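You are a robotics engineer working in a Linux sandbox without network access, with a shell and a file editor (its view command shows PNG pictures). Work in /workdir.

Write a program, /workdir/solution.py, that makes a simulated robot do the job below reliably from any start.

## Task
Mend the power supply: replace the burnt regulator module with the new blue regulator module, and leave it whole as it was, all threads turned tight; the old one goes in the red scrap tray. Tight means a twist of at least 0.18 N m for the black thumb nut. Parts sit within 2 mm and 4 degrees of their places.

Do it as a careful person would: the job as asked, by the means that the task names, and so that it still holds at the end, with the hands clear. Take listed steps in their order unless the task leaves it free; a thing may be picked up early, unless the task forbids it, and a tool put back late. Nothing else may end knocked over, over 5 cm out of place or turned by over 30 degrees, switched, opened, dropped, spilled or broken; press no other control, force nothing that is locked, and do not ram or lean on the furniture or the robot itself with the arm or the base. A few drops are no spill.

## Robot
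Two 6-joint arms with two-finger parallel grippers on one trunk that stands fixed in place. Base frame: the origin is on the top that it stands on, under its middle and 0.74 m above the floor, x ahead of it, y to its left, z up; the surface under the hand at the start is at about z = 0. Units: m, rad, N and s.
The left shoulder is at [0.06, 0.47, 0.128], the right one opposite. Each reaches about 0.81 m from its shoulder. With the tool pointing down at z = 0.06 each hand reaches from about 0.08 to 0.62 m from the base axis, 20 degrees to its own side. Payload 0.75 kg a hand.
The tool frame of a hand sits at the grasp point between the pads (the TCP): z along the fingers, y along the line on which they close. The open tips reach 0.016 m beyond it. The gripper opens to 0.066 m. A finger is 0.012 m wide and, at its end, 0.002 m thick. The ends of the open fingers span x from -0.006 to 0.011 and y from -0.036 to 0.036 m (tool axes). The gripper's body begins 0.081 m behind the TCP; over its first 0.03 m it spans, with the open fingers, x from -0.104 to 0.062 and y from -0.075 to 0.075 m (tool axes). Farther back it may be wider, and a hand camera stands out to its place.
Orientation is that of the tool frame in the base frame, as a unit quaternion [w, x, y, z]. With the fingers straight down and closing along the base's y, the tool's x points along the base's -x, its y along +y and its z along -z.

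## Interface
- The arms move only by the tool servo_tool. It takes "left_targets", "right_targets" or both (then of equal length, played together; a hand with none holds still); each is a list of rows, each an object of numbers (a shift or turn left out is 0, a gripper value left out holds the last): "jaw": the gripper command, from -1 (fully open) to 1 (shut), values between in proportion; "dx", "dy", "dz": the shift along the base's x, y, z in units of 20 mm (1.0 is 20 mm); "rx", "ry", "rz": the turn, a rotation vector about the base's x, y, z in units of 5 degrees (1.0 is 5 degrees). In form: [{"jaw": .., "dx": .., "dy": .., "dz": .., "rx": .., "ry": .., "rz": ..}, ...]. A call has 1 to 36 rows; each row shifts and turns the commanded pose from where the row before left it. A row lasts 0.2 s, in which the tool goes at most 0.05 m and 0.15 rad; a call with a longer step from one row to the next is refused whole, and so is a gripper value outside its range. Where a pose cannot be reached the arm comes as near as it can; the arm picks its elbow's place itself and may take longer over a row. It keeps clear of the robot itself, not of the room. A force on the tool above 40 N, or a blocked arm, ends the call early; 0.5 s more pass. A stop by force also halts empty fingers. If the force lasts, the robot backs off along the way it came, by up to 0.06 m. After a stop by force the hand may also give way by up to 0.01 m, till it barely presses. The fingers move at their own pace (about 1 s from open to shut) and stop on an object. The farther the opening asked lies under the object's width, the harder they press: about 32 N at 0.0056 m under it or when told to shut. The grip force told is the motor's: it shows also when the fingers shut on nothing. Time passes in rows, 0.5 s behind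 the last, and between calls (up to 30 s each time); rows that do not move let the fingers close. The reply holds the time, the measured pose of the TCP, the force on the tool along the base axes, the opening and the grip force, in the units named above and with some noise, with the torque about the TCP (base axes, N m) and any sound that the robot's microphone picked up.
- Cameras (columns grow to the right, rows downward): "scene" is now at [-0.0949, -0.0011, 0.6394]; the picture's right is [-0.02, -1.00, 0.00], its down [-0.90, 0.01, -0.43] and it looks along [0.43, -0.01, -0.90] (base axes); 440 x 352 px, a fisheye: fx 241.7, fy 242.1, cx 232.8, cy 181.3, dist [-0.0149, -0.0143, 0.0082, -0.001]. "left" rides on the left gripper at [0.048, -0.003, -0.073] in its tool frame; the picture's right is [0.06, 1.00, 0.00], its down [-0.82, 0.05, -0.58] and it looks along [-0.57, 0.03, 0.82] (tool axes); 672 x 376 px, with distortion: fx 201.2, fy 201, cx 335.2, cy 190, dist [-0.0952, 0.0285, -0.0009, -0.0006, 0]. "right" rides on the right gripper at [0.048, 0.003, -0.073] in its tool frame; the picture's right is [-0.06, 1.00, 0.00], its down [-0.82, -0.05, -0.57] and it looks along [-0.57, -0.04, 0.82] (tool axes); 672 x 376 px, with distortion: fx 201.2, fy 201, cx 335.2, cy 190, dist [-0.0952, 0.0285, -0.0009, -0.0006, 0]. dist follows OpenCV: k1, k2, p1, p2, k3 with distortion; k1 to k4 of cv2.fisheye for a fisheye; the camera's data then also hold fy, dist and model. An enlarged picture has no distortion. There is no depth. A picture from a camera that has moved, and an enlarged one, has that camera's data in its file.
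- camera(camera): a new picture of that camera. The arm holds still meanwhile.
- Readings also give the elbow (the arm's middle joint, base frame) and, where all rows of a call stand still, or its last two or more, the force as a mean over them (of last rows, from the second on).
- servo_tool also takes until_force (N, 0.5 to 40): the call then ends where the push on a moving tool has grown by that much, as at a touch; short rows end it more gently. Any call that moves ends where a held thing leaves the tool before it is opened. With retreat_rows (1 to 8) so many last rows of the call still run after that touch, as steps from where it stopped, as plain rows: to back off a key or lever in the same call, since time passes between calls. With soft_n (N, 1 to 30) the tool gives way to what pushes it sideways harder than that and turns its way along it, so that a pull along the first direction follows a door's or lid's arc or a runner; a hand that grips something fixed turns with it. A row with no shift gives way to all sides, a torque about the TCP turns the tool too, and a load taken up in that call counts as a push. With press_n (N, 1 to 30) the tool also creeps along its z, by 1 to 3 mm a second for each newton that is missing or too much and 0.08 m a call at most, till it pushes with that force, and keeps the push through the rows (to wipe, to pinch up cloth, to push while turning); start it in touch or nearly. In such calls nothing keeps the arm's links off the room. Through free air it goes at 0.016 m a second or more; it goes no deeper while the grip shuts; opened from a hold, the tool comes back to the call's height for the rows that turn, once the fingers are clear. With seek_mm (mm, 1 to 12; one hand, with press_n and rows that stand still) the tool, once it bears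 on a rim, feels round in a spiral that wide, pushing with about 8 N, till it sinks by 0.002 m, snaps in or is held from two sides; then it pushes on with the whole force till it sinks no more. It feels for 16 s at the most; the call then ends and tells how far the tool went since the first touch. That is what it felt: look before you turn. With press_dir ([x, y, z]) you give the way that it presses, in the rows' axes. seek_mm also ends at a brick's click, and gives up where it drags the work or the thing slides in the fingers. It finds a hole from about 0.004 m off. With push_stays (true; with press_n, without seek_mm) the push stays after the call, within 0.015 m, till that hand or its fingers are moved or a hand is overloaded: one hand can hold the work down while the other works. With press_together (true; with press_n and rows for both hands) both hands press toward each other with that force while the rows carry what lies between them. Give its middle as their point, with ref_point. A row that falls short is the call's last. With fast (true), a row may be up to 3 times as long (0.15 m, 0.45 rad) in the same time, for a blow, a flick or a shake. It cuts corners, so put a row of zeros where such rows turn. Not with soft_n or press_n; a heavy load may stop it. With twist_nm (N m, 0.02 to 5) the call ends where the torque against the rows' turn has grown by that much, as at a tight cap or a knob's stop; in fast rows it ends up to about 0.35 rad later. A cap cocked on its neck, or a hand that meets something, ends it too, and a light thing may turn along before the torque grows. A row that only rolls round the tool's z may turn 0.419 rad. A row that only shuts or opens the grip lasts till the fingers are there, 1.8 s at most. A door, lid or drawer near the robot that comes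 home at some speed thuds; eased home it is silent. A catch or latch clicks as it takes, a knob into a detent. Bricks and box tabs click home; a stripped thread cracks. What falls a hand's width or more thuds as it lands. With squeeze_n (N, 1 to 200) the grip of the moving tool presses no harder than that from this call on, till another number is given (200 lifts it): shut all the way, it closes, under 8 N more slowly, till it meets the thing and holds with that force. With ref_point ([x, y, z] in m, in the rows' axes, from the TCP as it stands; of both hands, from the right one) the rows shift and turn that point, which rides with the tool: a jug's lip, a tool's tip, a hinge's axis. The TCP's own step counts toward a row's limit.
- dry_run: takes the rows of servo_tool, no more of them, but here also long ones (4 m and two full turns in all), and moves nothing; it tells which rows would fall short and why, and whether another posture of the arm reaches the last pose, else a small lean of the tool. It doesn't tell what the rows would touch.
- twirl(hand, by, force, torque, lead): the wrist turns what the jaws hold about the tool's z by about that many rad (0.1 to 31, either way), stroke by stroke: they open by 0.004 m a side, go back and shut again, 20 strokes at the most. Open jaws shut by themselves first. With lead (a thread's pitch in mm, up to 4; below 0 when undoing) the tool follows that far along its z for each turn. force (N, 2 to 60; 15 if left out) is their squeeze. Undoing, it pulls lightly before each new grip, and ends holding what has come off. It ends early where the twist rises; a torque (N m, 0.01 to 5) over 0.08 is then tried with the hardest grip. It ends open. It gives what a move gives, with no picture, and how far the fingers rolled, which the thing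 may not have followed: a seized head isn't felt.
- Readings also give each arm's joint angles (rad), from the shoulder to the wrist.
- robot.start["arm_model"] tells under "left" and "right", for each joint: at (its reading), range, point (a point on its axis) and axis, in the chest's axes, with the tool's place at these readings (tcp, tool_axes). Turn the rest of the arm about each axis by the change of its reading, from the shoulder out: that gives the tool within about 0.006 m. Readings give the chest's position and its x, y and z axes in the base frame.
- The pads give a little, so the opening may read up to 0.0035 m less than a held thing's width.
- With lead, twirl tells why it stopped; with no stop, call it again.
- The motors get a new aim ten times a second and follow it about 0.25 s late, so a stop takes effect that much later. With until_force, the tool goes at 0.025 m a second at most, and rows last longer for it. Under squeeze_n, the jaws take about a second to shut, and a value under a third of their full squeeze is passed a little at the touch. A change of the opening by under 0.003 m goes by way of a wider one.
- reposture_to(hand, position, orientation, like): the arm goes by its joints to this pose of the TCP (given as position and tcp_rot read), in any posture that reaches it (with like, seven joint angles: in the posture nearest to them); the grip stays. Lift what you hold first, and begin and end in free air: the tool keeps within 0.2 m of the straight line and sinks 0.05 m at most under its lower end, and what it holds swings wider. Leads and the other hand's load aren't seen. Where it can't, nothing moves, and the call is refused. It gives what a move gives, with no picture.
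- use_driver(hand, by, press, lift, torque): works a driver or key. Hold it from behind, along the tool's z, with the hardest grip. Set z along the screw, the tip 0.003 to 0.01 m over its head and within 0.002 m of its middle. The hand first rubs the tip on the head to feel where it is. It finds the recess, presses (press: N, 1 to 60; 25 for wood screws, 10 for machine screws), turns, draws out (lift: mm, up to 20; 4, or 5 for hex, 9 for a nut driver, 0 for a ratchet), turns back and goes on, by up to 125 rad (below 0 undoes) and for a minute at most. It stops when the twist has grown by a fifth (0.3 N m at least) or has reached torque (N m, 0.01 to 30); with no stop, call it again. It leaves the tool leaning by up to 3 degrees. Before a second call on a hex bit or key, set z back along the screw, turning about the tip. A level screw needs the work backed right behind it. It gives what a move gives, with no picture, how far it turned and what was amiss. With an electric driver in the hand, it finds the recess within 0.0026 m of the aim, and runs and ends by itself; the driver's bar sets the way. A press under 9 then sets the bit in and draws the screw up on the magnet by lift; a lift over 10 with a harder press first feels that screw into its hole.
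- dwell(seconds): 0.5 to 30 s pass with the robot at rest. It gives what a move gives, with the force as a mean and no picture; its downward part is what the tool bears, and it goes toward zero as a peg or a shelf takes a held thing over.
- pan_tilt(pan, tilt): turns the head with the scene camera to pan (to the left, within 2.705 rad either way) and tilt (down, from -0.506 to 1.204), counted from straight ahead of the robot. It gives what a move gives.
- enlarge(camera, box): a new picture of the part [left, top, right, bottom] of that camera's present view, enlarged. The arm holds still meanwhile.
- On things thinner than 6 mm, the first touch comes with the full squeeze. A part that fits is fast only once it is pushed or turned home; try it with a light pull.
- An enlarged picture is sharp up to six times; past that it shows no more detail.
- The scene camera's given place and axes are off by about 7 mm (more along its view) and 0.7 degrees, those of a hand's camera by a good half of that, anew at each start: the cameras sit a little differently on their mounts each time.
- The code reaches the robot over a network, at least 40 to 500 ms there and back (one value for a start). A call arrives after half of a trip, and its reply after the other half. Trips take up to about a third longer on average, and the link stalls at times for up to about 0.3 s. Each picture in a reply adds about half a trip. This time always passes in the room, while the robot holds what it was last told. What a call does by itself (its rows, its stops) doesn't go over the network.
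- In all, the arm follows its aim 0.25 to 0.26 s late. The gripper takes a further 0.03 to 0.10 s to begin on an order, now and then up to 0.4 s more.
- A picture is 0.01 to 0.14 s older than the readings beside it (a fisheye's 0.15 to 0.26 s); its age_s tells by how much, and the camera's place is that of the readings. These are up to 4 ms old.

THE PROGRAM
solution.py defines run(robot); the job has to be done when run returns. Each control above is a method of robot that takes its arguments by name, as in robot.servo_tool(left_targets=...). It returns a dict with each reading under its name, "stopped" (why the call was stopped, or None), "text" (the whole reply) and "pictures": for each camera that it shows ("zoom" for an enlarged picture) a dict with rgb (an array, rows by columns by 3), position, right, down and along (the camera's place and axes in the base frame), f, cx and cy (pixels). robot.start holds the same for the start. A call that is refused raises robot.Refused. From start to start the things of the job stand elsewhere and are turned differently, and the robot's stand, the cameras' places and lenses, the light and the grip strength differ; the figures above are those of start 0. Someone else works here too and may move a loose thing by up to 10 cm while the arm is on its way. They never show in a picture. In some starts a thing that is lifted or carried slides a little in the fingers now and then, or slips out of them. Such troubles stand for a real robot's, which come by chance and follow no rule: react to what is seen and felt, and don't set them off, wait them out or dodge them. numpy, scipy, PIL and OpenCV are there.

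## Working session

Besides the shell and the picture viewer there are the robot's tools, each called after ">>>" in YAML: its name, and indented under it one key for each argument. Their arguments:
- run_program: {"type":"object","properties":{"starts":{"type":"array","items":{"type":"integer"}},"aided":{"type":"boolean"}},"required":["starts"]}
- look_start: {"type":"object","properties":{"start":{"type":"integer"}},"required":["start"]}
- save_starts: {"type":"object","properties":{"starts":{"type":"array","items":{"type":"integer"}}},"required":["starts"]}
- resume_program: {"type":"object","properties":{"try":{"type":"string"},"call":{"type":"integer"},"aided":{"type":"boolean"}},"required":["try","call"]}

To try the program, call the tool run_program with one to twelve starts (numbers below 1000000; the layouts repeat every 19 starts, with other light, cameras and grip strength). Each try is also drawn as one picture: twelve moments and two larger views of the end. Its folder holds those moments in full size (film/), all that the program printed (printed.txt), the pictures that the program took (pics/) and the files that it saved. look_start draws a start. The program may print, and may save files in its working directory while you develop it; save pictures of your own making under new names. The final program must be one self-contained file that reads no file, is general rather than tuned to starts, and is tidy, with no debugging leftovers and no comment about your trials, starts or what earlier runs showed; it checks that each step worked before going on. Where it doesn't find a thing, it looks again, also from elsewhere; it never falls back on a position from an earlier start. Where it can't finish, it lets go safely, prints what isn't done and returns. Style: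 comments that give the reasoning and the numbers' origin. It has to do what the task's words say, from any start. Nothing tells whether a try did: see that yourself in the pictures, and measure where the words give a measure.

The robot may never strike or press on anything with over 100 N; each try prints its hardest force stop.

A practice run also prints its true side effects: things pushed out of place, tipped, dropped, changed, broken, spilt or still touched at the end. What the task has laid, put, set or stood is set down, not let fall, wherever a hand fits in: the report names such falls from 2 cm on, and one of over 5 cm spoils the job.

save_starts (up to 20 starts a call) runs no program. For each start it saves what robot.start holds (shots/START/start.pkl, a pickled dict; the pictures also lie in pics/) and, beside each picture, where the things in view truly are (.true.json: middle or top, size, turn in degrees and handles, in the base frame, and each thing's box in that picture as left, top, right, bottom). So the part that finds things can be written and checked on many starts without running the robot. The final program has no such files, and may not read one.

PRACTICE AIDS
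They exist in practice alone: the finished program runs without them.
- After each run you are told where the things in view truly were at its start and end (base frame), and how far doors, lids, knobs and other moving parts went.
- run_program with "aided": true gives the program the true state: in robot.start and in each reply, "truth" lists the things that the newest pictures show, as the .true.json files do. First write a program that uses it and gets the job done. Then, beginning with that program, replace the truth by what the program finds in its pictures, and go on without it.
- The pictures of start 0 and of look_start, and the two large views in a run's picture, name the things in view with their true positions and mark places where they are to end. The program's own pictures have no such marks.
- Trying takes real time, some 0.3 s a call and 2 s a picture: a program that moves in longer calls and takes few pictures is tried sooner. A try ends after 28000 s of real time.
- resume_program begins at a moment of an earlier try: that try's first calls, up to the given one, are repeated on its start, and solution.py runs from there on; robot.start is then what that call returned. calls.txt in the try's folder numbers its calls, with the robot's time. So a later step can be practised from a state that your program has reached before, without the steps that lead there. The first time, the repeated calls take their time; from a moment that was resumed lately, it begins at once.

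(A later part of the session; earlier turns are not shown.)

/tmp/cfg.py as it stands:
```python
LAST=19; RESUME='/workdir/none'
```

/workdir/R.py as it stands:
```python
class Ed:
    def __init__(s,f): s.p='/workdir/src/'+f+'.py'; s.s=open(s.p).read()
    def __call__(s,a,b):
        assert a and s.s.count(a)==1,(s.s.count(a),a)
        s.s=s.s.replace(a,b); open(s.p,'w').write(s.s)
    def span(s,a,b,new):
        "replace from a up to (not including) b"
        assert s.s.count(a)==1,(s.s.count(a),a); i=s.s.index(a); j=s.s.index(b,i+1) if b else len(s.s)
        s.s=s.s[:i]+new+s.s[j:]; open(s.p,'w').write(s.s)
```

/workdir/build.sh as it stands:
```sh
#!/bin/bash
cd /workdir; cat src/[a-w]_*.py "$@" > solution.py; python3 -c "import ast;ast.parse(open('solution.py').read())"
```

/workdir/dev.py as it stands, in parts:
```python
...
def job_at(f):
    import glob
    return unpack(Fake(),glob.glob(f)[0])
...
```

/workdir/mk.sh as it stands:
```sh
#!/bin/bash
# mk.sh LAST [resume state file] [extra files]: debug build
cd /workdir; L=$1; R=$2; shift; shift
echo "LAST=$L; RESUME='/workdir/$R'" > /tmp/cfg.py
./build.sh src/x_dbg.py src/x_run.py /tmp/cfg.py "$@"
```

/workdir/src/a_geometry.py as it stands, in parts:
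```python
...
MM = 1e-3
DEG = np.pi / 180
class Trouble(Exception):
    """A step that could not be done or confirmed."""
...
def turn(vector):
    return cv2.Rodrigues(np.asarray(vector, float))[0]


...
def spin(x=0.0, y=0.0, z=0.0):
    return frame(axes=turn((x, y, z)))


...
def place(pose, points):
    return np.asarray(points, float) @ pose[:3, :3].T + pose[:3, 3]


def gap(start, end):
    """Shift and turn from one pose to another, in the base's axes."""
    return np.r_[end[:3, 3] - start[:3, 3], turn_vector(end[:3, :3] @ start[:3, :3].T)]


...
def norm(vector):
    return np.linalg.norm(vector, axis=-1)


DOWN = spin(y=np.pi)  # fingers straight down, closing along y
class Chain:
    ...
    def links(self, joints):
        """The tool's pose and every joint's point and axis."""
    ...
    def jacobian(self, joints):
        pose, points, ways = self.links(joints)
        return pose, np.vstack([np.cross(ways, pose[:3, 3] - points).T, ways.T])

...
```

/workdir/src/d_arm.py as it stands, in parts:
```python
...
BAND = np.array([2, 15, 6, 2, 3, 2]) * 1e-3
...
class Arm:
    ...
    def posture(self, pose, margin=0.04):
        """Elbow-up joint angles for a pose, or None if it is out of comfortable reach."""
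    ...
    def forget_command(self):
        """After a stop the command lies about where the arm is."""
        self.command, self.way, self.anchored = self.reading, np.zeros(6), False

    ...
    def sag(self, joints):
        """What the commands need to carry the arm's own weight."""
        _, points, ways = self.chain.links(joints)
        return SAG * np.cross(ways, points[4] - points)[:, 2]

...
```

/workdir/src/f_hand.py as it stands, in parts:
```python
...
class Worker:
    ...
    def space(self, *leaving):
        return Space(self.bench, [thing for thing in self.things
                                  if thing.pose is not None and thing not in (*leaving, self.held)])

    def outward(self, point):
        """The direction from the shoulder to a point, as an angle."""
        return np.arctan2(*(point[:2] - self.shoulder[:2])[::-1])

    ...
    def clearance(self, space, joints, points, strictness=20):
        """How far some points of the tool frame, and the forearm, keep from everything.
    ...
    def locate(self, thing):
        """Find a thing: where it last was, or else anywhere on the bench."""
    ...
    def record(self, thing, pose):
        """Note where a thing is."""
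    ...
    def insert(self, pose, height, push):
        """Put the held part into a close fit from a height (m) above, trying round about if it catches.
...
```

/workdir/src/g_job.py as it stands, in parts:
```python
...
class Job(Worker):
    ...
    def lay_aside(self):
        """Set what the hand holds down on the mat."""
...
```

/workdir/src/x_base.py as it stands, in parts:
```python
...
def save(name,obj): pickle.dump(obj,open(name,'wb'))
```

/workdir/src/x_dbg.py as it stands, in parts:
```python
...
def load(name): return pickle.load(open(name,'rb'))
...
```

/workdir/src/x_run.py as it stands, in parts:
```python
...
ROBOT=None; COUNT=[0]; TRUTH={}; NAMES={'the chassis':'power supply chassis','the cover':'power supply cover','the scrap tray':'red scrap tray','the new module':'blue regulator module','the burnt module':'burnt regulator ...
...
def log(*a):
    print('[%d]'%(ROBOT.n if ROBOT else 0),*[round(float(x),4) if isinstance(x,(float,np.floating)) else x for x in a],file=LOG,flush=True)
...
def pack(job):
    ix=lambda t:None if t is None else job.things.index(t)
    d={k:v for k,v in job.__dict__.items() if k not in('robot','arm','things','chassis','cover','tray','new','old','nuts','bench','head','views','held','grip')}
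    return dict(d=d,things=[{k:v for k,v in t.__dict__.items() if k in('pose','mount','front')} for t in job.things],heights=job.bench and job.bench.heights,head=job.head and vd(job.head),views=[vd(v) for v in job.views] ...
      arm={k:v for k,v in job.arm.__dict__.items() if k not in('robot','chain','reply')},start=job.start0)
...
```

```bash
cd /workdir && cat > /tmp/e.py <<'E'
import sys; sys.path.insert(0,'/workdir')
from R import Ed
r=Ed('d_arm')
r('''            if reply["stopped"]:
                self.forget_command()
                return reply["stopped"]
''','''            KLOG.append((self.command, self.reading, self.force, self.torque, first + 36 >= len(rows), reply["stopped"]))  #D
            if reply["stopped"] or "out of reach" in reply["text"]:
                self.forget_command()
                return reply["stopped"] or "the arm fell short"
''')
r('''            self.bias += 0.7 * (path[-1] - self.joints) * ((np.abs(self.joints - before) > 3e-3) | (BAND < 0.01))
''','''            short = np.clip(path[-1] - self.joints, -0.03, 0.03) * ((np.abs(self.joints - before) > 3e-3) | (BAND < 0.01))
            self.bias = np.clip(self.bias + 0.7 * short, -0.06, 0.06)
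''')
r('''        return joints if inside and bent else None
''','''        return joints if inside and bent and joints[2] < 2.65 else None
''')
r=Ed('f_hand')
r('''        points = np.vstack([place(pose, points), np.linspace(links[2], links[4], 8) - (0, 0, 0.04)])
''','''        points = place(pose, points)
        # With the elbow folded, the robot's guard keeps the hand 0.11 m from the middle of its column and upper arm.
        own = np.vstack([links[0], np.linspace(links[1], links[2], 6)])
        spare = norm(points[:, None] - own).min() - 0.1 if joints[2] > 2.3 else 1.0
        points = np.vstack([points, np.linspace(links[2], links[4], 8) - (0, 0, 0.04)])
''')
r("return min(space.clearance(points), points","return min(spare, space.clearance(points), points")
r.span("        for aside, lean, roll in itertools.product(asides","        poses = []\n        for _, pose in sorted(found",'''        for farther in (1, 1.4):
            for aside, lean, roll in itertools.product(asides, leans, np.arange(-3, 4) * 0.8):
                ray = turn((aside, 0, 0)) @ turn((0, -14 * DEG, 0))[:, 2] * farther * distance / np.cos(aside)
                sight = arm.mount[:3, 3] + np.outer((0, 0.65, 1), ray)
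                pose = spin(z=self.outward(point)) @ spin(y=lean) @ DOWN @ spin(z=roll)
                pose[:3, 3] = point - place(pose, sight[2])
                joints = arm.posture(pose)
                if joints is not None and self.clearance(space, joints, points) > 0.02:
                    hidden = space.clearance(place(pose, sight[:2])) < 0.01
                    found.append((np.abs(joints - arm.joints).max() + 3 * abs(lean) + 3 * hidden + 5 * farther, pose))
            if len(found) > 3:
                break
''')
r=Ed('e_bench')
r("norm(cells) < 0.04]","norm(cells) < 0.05]")
r=Ed('g_job')
r('''            self.locate(chassis)  # from beside it: the cover hides what lies below
''','''            # The cover hides what lies below it. A look from beside errs by 3 mm, but tells whether the chassis is still there.
            before = chassis.pose
            self.locate(chassis)
            if norm(gap(before, chassis.pose)[:3]) > 7 * MM:
                self.lay_aside()
                raise Trouble("the chassis is not where it was")
            self.record(chassis, before)
''')
r=Ed('x_run')
r("ROBOT=None; COUNT","KLOG=[]; ROBOT=None; COUNT")
r("save('state%02d.pkl'%k,pack(job)); log('=====',k","save('klog.pkl',KLOG); save('state%02d.pkl'%k,pack(job)); log('=====',k")
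E
python3 /tmp/e.py && ./mk.sh 19 none
```

```text
(no output)
```

>>> run_program:
  starts: [3,4]
  aided: true

```text
start 3: the program ran to its end; ended at 571 s after 357 calls; force stops 1, the hardest at 40 N; side effects: none; picture: runs/044_start3/film.png
truly, at the start (base frame, m): power supply chassis middle [0.254, 0.08, 0.042], turned -64.0 degrees; power supply cover middle [0.254, 0.08, 0.053], turned -64.0 degrees; blue regulator module middle [0.407, 0.017, 0.01], turned -5.0 degrees; black thumb nut middle [0.229, 0.132, 0.079], turned -64.0 degrees; black thumb nut middle [0.279, 0.027, 0.079], turned -64.0 degrees; red scrap tray top [0.427, 0.232, 0.004], turned 79.0 degrees; serial card middle [0.298, -0.127, 0.044], turned -90.0 degrees; video card middle [0.266, -0.127, 0.044], turned -90.0 degrees; processor card middle [0.33, -0.127, 0.044], turned -90.0 degrees; memory card middle [0.234, -0.127, 0.044], turned -90.0 degrees; sound card middle [0.362, -0.127, 0.044], turned -90.0 degrees; program card middle [0.394, -0.127, 0.044], turned -90.0 degrees; pink card holder middle [0.315, -0.127, 0.018], turned -90.0 degrees; spacer sleeve middle [0.452, -0.078, 0.046], turned 90.0 degrees; spacer sleeve middle [0.452, -0.124, 0.046], turned 90.0 degrees; green blade fuse middle [0.452, -0.172, 0.024], turned -90.0 degrees
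truly, at the end (base frame, m): power supply chassis middle [0.151, 0.086, 0.042], turned -9.0 degrees; power supply cover middle [0.152, 0.088, 0.059], turned -10.0 degrees; blue regulator module middle [0.04, 0.201, 0.018], turned -70.0 degrees; black thumb nut middle [0.094, 0.096, 0.081], turned -3.0 degrees; black thumb nut middle [0.294, 0.077, 0.007], turned -30.0 degrees; red scrap tray top [0.427, 0.232, 0.004], turned 79.0 degrees; memory card middle [0.234, -0.127, 0.044], turned -90.0 degrees; video card middle [0.266, -0.127, 0.044], turned -90.0 degrees; pink module holder middle [0.285, 0.265, 0.011], turned -90.0 degrees; serial card middle [0.298, -0.127, 0.044], turned -90.0 degrees; processor card middle [0.33, -0.127, 0.044], turned -90.0 degrees; pink card holder middle [0.315, -0.127, 0.018], turned -90.0 degrees; sound card middle [0.362, -0.127, 0.044], turned -90.0 degrees; holding bar middle [0.34, -0.423, 0.018], turned -90.0 degrees; pink bar rest middle [0.34, -0.423, 0.007], turned -90.0 degrees; program card middle [0.394, -0.127, 0.044], turned -90.0 degrees
trouble: a thumb nut slipped out of the fingers
trouble: a thumb nut slipped out of the fingers
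trouble: the grip on a thumb nut failed
trouble: the grip on a thumb nut failed
trouble: the grip on a thumb nut failed
trouble: the grip on a thumb nut failed
FAILED 3 undo the first nut 357 Trouble('gave up')

start 4: the program ran to its end; ended at 985 s after 565 calls; force stops 0; side effects: none; picture: runs/044_start4/film.png
truly, at the start (base frame, m): power supply chassis middle [0.262, 0.079, 0.042], turned -67.0 degrees; power supply cover middle [0.262, 0.079, 0.053], turned -67.0 degrees; blue regulator module middle [0.398, 0.037, 0.01], turned -116.0 degrees; black thumb nut middle [0.239, 0.132, 0.079], turned -67.0 degrees; black thumb nut middle [0.285, 0.025, 0.079], turned -67.0 degrees; red scrap tray top [0.405, 0.245, 0.004], turned -22.0 degrees; serial card middle [0.298, -0.127, 0.044], turned -90.0 degrees; video card middle [0.266, -0.127, 0.044], turned -90.0 degrees; processor card middle [0.33, -0.127, 0.044], turned -90.0 degrees; memory card middle [0.234, -0.127, 0.044], turned -90.0 degrees; sound card middle [0.362, -0.127, 0.044], turned -90.0 degrees; program card middle [0.394, -0.127, 0.044], turned -90.0 degrees; pink card holder middle [0.315, -0.127, 0.018], turned -90.0 degrees; spacer sleeve middle [0.452, -0.078, 0.046], turned 90.0 degrees; spacer sleeve middle [0.452, -0.124, 0.046], turned 90.0 degrees; pink module holder middle [0.285, 0.265, 0.011], turned -90.0 degrees
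truly, at the end (base frame, m): power supply chassis middle [0.308, 0.008, 0.042], turned -178.0 degrees; power supply cover middle [0.308, 0.008, 0.053], turned -178.0 degrees; blue regulator module middle [0.059, 0.199, 0.018], turned -67.0 degrees; black thumb nut middle [0.279, 0.158, 0.007], turned 106.0 degrees; black thumb nut middle [0.216, -0.058, 0.007], turned 171.0 degrees; red scrap tray top [0.405, 0.245, 0.004], turned -22.0 degrees; memory card middle [0.234, -0.127, 0.044], turned -90.0 degrees; video card middle [0.266, -0.127, 0.044], turned -90.0 degrees; serial card middle [0.298, -0.127, 0.044], turned -90.0 degrees; processor card middle [0.33, -0.127, 0.044], turned -90.0 degrees; pink card holder middle [0.315, -0.128, 0.018], turned -90.0 degrees; sound card middle [0.362, -0.127, 0.044], turned -90.0 degrees; program card middle [0.394, -0.127, 0.044], turned -90.0 degrees; spacer sleeve middle [0.452, -0.078, 0.046], turned 90.0 degrees; spacer sleeve middle [0.452, -0.124, 0.046], turned 90.0 degrees; holding bar middle [0.34, -0.423, 0.018], turned -90.0 degrees
trouble: a thumb nut slipped out of the fingers
trouble: a thumb nut slipped out of the fingers
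trouble: a thumb nut slipped out of the fingers
trouble: a thumb nut is not where it was
trouble: a thumb nut is not where it was
trouble: a thumb nut is not where it was
trouble: the grip on a thumb nut failed
trouble: the grip on a thumb nut failed
trouble: the grip on a thumb nut failed
trouble: the grip on a thumb nut failed
trouble: the grip on a thumb nut failed
FAILED 4 undo the second nut 565 Trouble('gave up')
```

```bash
cd /workdir && ./L 044_start3 0 | sed -n '/===== 3/,$p' | grep -v "truth\|grasp\|trimmed\|fit a thumb\|travel" | cut -c1-170 | head -60; echo; ./L 044_start4 0 | sed -n '/===== 3/,$p' | grep -v "truth\|grasp\|trimmed\|fit a thumb\|travel" | cut -c1-170 | head -60
```

```text
[178] ===== 3 undo the first nut 300.5 cpu 39.5991
[181] fit cover (312, 312, [-0.02, -0.61, -0.02, -0.1 , 0.03, -0.03]))
[185] fit cover (177, 177, [ 0.32, 0.24, -0.43, -0.19, 0.19, -0.01]))
[194] at [ 2.25 -0.43 1.61 -0.32 -0.28 -0.01]
[195] at [-0.39 -1.49 -1.21 -0.16 -0.32 -0. ]
[202] nut -0.9354 [-1.01 -3.01 -1.63 -0.24 0.24 0.1 ]
[210] nut -0.1723 [ 0.87 -1.68 -0.34 0.29 0.03 0.38]
[217] nut 0.4594 [ 0.99 -1.52 -0.7 0.19 0.05 0.1 ]
[224] nut 1.7714 [ 0.49 -1.99 -1.04 0.11 0.08 0.3 ]
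[231] nut 2.6267 [ 1.21 -2. -2.95 0.06 0.04 0.39]
[239] nut 3.3844 [ 1.23 -1.35 -2.69 0.65 0.2 0.35]
[247] nut 4.29 [ 0.8 -1.31 -1.65 0.83 0.45 0.79]
[251] pull [-0.41 1.45 8.25 0.71 0.29 -0.06] [-1.2 3.4 -4.4]
[253] fit cover None
[253] pulled None
[258] nut 5.7469 [-0.56 -1.13 1.14 0.82 0.84 0.35]
[261] !! servo_tool [] stopped in row 8 (left hand): the held thing left the tool; the commanded pose is now the measured one
[262] TROUBLE a thumb nut slipped out of the fingers 7 ['on.py", line 2026, in <lambda>', 'on.py", line 1799, in undo_nut', 'n.py", line 1776, in comes_off', 'lution.py",
[267] fit cover (312, 312, [-4.56, -1.32, 0.69, 0.07, 0. , -1.51]))
[271] fit cover (182, 182, [ 1.16, -0.27, -0.66, -0.21, -0.36, 0.02]))
[279] at [ 0.82 -1.27 -1.17 0.07 -0.16 0.15]
[286] nut 5.1426 [ 0.02 -3.31 -3.71 -0.03 -0.34 -0.31]
[290] !! servo_tool ['heard: thud'] stopped in row 15 (left hand): the force on the tool passed its limit at 40 N (the readings are from after the stop); the commanded po
[291] TROUBLE a thumb nut slipped out of the fingers 7 ['on.py", line 2026, in <lambda>', 'on.py", line 1799, in undo_nut', 'n.py", line 1776, in comes_off', 'lution.py",
[296] fit cover None
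[296] fit cover (256, 256, [-76.13, 22.68, 16.07, 0.96, 0.07, 10.74]))
[301] fit cover (213, 213, [-0.01, -0.28, -0.38, -0.38, -0.11, -0.08]))
[305] at [-0.9 -0.55 0.24 -0.14 0.13 0.13]
[312] fit cover (312, 312, [-0.59, -1.06, 0.05, -0.19, 0.07, 0.04]))
[316] fit cover (211, 211, [ 0.67, 1. , -0.11, 0.26, -0.2 , -0.09]))
[320] at [-1.01 0.79 -0.36 0.04 0.12 -0.02]
[327] fit cover (312, 312, [-0.85, -1. , 0.42, -0.2 , 0.28, 0.1 ]))
[331] fit cover (214, 214, [ 0.82, 1.07, -0.33, 0.21, -0.21, -0.12]))
[338] at [-1.36 -1.46 0.64 -0.16 0.14 0.53]
[345] fit cover (312, 312, [-0.77, -1.05, 0.15, -0.25, 0.22, 0.12]))
[349] fit cover (215, 215, [ 0.63, 0.68, -0.39, 0.27, -0.3 , -0.12]))
[354] at [-0.16 0.75 -1.07 -0.28 0.32 0.27]
[357] Traceback (most recent call last):
 File "solution.py", line 2154, in run
 if not job.perform(step): raise Trouble('gave up')
 ^^^^^^^^^^^^^^^^^^^^^^^^
<run_path>.Trouble: gave up


[140] ===== 3 undo the first nut 254.9 cpu 24.837
[143] fit cover (312, 312, [-0.29, -0.31, -0.12, -0.03, 0.04, 0.01]))
[147] fit cover (179, 179, [ 0.53, -0.03, -0.1 , -0.04, -0.04, 0. ]))
[151] at [1.42 0.12 0.68 0.33 0.27 0.05]
[158] nut -0.3866 [ 0.26 -2.12 -1.52 0.33 0.31 0.3 ]
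[166] nut -0.7002 [ 0.66 -3.39 1.76 0.32 0.28 0.07]
[174] nut 0.3278 [ 0.4 -0.15 -2.23 1.02 0.46 0.29]
[181] nut 1.0353 [ 0.87 -0.7 -2.82 1.09 0.6 0.19]
[189] nut 2.6568 [-0.15 -1.27 -1.47 1.29 0.5 0.06]
[196] nut 3.3656 [ 0.43 -1.01 -2.34 1.31 0.55 0.17]
[204] nut 4.2416 [ 1.07 -2.06 -0.2 1.23 0.48 0.25]
[208] pull [-0.58 1.5 6. 0.79 0.37 0.02] [-1. 2.3 -4.4]
[210] fit cover None
[210] pulled None
[215] nut 5.4015 [-0.1 -1.15 2.13 1.37 0.66 0. ]
[218] !! servo_tool [] stopped in row 8 (left hand): the held thing left the tool; the commanded pose is now the measured one
[219] TROUBLE a thumb nut slipped out of the fingers 7 ['on.py", line 2026, in <lambda>', 'on.py", line 1799, in undo_nut', 'n.py", line 1776, in comes_off', 'lution.py",
[224] fit cover (312, 312, [-3.09, -6.57, 0.08, 0.06, 0.02, 0. ]))
[228] fit cover (187, 187, [ 0.25, -0.18, 0.15, -0.18, 0.12, 0.01]))
[236] at [ 0.65 -0.48 2.53 -0.55 -0.19 0.13]
[237] at [ 0.25 -0.69 -0.07 -0.5 -0.29 0.02]
[244] nut 4.637 [-1.36 -4.41 -0.52 -0.62 0.01 0.1 ]
[252] nut 5.1335 [-0.01 -1.07 1.46 -0.06 0.08 0.33]
[256] pull [ 0.11 0.9 2.81 0.25 -0.07 0.33] [-0.8 -1.2 -6. ]
[257] pull [ 0.61 0.8 8.31 0.17 -0.16 0.34] [-0.6 0.7 -4.7]
[259] fit cover None
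[259] pulled None
[264] nut 5.2473 [ 0.94 0.38 -0.1 0.04 0.09 0.36]
[267] !! servo_tool [] stopped in row 10 (left hand): the held thing left the tool; the commanded pose is now the measured one
[268] TROUBLE a thumb nut slipped out of the fingers 7 ['on.py", line 2026, in <lambda>', 'on.py", line 1799, in undo_nut', 'n.py", line 1776, in comes_off', 'lution.py",
[273] fit cover (312, 312, [ 0.16, -11.72, 0.15, 0.12, -0.14, 2.42]))
[277] fit cover (191, 191, [ 0.33, 0.28, -0.06, -0.04, 0. , -0.03]))
[282] at [-0.07 -0.68 2.49 -0.38 -0.16 0.03]
[283] at [ 0.03 -0.98 -0.11 -0.38 -0.16 0.03]
[290] nut 4.9181 [ 0.32 -3.24 -0.06 -0.31 -0.04 0.36]
[294] !! servo_tool [] stopped in row 9 (left hand): the held thing left the tool; the commanded pose is now the measured one
[295] TROUBLE a thumb nut slipped out of the fingers 7 ['on.py", line 2026, in <lambda>', 'on.py", line 1799, in undo_nut', 'n.py", line 1776, in comes_off', 'lution.py",
[300] fit cover (312, 312, [ -0.08, -12.97, -0.22, -0.1 , 0.04, 2.52]))
[304] fit cover (198, 198, [ 0.01, 0.11, 0.03, 0.12, -0.14, -0.01]))
[308] at [-0.49 -0.95 3.05 0.02 -0.11 0.1 ]
[309] at [-0.49 -1.35 0.45 0.02 -0.11 0.1 ]
[316] nut 4.7042 [-1.09 -7.79 -2.15 0.1 0.22 -0.11]
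[324] nut 4.8022 [ 1.3 -3.05 0.86 1.16 0.3 0.34]
[329] pull [-0.3 3.1 4.1 0.79 0.36 0.59] [-0.3 1.3 -4.1]
[330] pull [-0.09 2.2 12.2 0.79 0.37 -0.04] [ 2.2 -7.1 1.2]
[332] fit cover None
[332] pulled None
[337] TROUBLE a thumb nut is not where it was 4 ['on.py", line 2026, in <lambda>', 'on.py", line 1795, in undo_nut', '.py", line 1763, in regrip_nut']
[341] fit cover (312, 312, [-1.23, 3.31, 0.25, -0.02, 0.07, 0.67]))
[345] fit cover (200, 200, [-0.21, 0.44, -0.12, 0.02, 0.13, 0.01]))
[350] at [ 0.09 0.3 0.34 0.11 -0.12 -0.17]
[357] nut 4.6327 [-1.68 -3.8 -1.84 0.02 0.35 0.25]
[361] !! servo_tool [] stopped in row 10 (left hand): the held thing left the tool; the commanded pose is now the measured one
[366] TROUBLE a thumb nut is not where it was 4 ['on.py", line 2026, in <lambda>', 'on.py", line 1795, in undo_nut', '.py", line 1763, in regrip_nut']
[370] fit cover None
[370] fit cover (258, 258, [ 36.66, -10.8 , 8.63, 0.14, -0.07, 9.89]))
[374] fit cover (217, 217, [ 0.23, 0.61, -0.1 , 0.26, -0.04, -0.05]))
[383] at [ 0.14 -0.6 -1.87 0.28 0.18 -0.13]
[384] at [-0.06 -0.4 -0.46 0.15 -0.04 -0.13]
[391] nut 1.3046 [-2.16 -5.52 1.18 0.88 0.12 -0.31]
```

View /workdir/runs/044_start3/film.png

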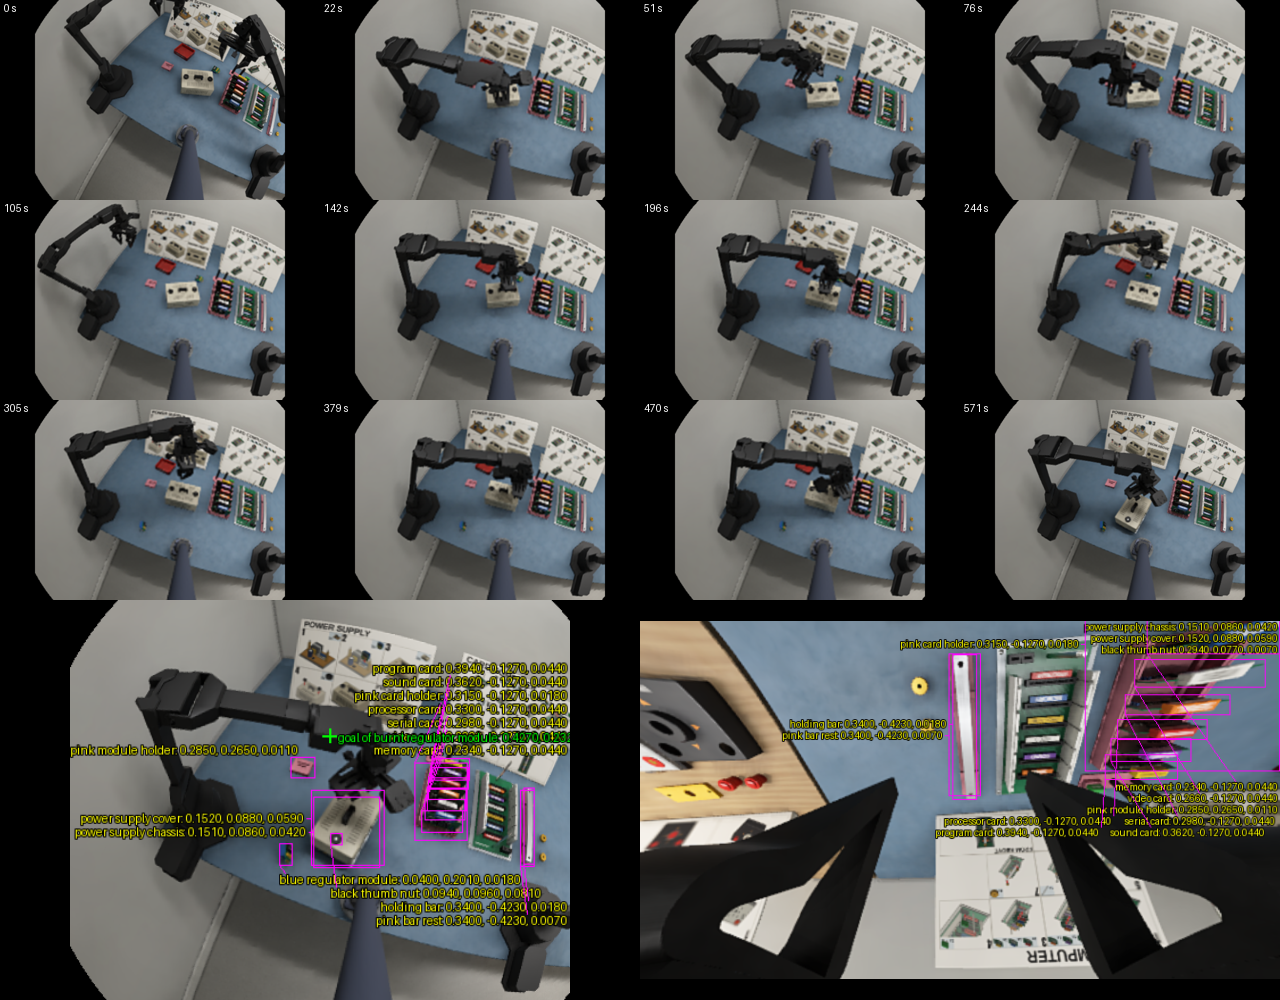

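```bash
cd /workdir && cat > t34.py <<'E'
from dev import *
for run in ('044_start3','044_start4'):
    job=job_at('runs/%s/state03.pkl'%run); K=load('runs/%s/klog.pkl'%run); ch=job.arm.chain
    D=[];T=[]
    for k,(c,q,F,M,last,st) in enumerate(K):
        if not last or st or k<5: continue
        J=ch.jacobian(q)[1]; D.append(c-q-job.arm.sag(q)); T.append(-J.T@np.r_[F,M])
    D=np.array(D);T=np.array(T); ok=np.abs(D).max(1)<.12; D,T=D[ok],T[ok]
    for j in range(6):
        a,b=np.polyfit(D[:,j],T[:,j],1); print(run,j,len(D),'K %.1f off %.2f'%(a,b),'corr %.2f'%np.corrcoef(D[:,j],T[:,j])[0,1],'sdD %.4f sdT %.2f'%(D[:,j].std(),T[:,j].std()), 'inv %.1f'%(1/np.polyfit(T[:,j],D[:,j],1)[0]))
E
python3 t34.py
```

```text
044_start3 0 123 K 111.1 off 0.10 corr 0.84 sdD 0.0068 sdT 0.90 inv 158.2
044_start3 1 123 K 16.0 off -0.33 corr 0.16 sdD 0.0156 sdT 1.54 inv 606.9
044_start3 2 123 K 127.7 off -0.64 corr 0.66 sdD 0.0126 sdT 2.46 inv 297.0
044_start3 3 123 K 54.3 off -0.04 corr 0.72 sdD 0.0045 sdT 0.34 inv 105.6
044_start3 4 123 K 2.9 off -0.62 corr 0.01 sdD 0.0075 sdT 1.45 inv 13182.8
044_start3 5 123 K 9.8 off -0.01 corr 0.82 sdD 0.0082 sdT 0.10 inv 14.5
044_start4 0 359 K 54.5 off 0.04 corr 0.44 sdD 0.0030 sdT 0.37 inv 278.8
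044_start4 1 359 K 16.1 off 0.02 corr 0.17 sdD 0.0120 sdT 1.15 inv 562.3
044_start4 2 359 K 92.5 off -0.10 corr 0.42 sdD 0.0077 sdT 1.70 inv 525.6
044_start4 3 359 K 14.9 off -0.01 corr 0.31 sdD 0.0031 sdT 0.15 inv 158.9
044_start4 4 359 K 17.0 off 0.07 corr 0.09 sdD 0.0060 sdT 1.11 inv 2038.7
044_start4 5 359 K 10.1 off -0.00 corr 0.83 sdD 0.0111 sdT 0.13 inv 14.6
```

```bash
cd /workdir && ls && wc -l src/*
```

```text
F
L
R.py
S
build.sh
data
dev.py
layouts.py
mk.sh
mont.py
pics
plot.py
runs
shots
solution.py
src
start0
t1.py
t10.py
t11.py
t12.py
t13.py
t14.py
t15.py
t16.py
t17.py
t18.py
t19.py
t2.py
t20.py
t21.py
t22.py
t23.py
t24.py
t25.py
t26.py
t27.py
t28.py
t29.py
t3.py
t30.py
t31.py
t32.py
t33.py
t34.py
t4.py
t5.py
t6.py
t7.py
t8.py
t9.py
v
   126 src/a_geometry.py
   272 src/b_vision.py
   153 src/c_parts.py
   282 src/d_arm.py
    19 src/e1.py
    23 src/e2.py
    11 src/e3.py
   110 src/e_bench.py
   450 src/f_hand.py
   681 src/g_job.py
    81 src/x_base.py
    52 src/x_cal.py
    29 src/x_dbg.py
    23 src/x_e10.py
    18 src/x_e11.py
     9 src/x_e12.py
    17 src/x_e13.py
    20 src/x_e20.py
    14 src/x_e21.py
    11 src/x_e22.py
    35 src/x_e23.py
    12 src/x_e30.py
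    16 src/x_e31.py
    39 src/x_e4.py
    18 src/x_e5.py
    29 src/x_e6.py
    23 src/x_e7.py
    36 src/x_e8.py
    53 src/x_e9.py
    75 src/x_fit.py
    55 src/x_run.py
    14 src/x_view.py
  2806 total
```

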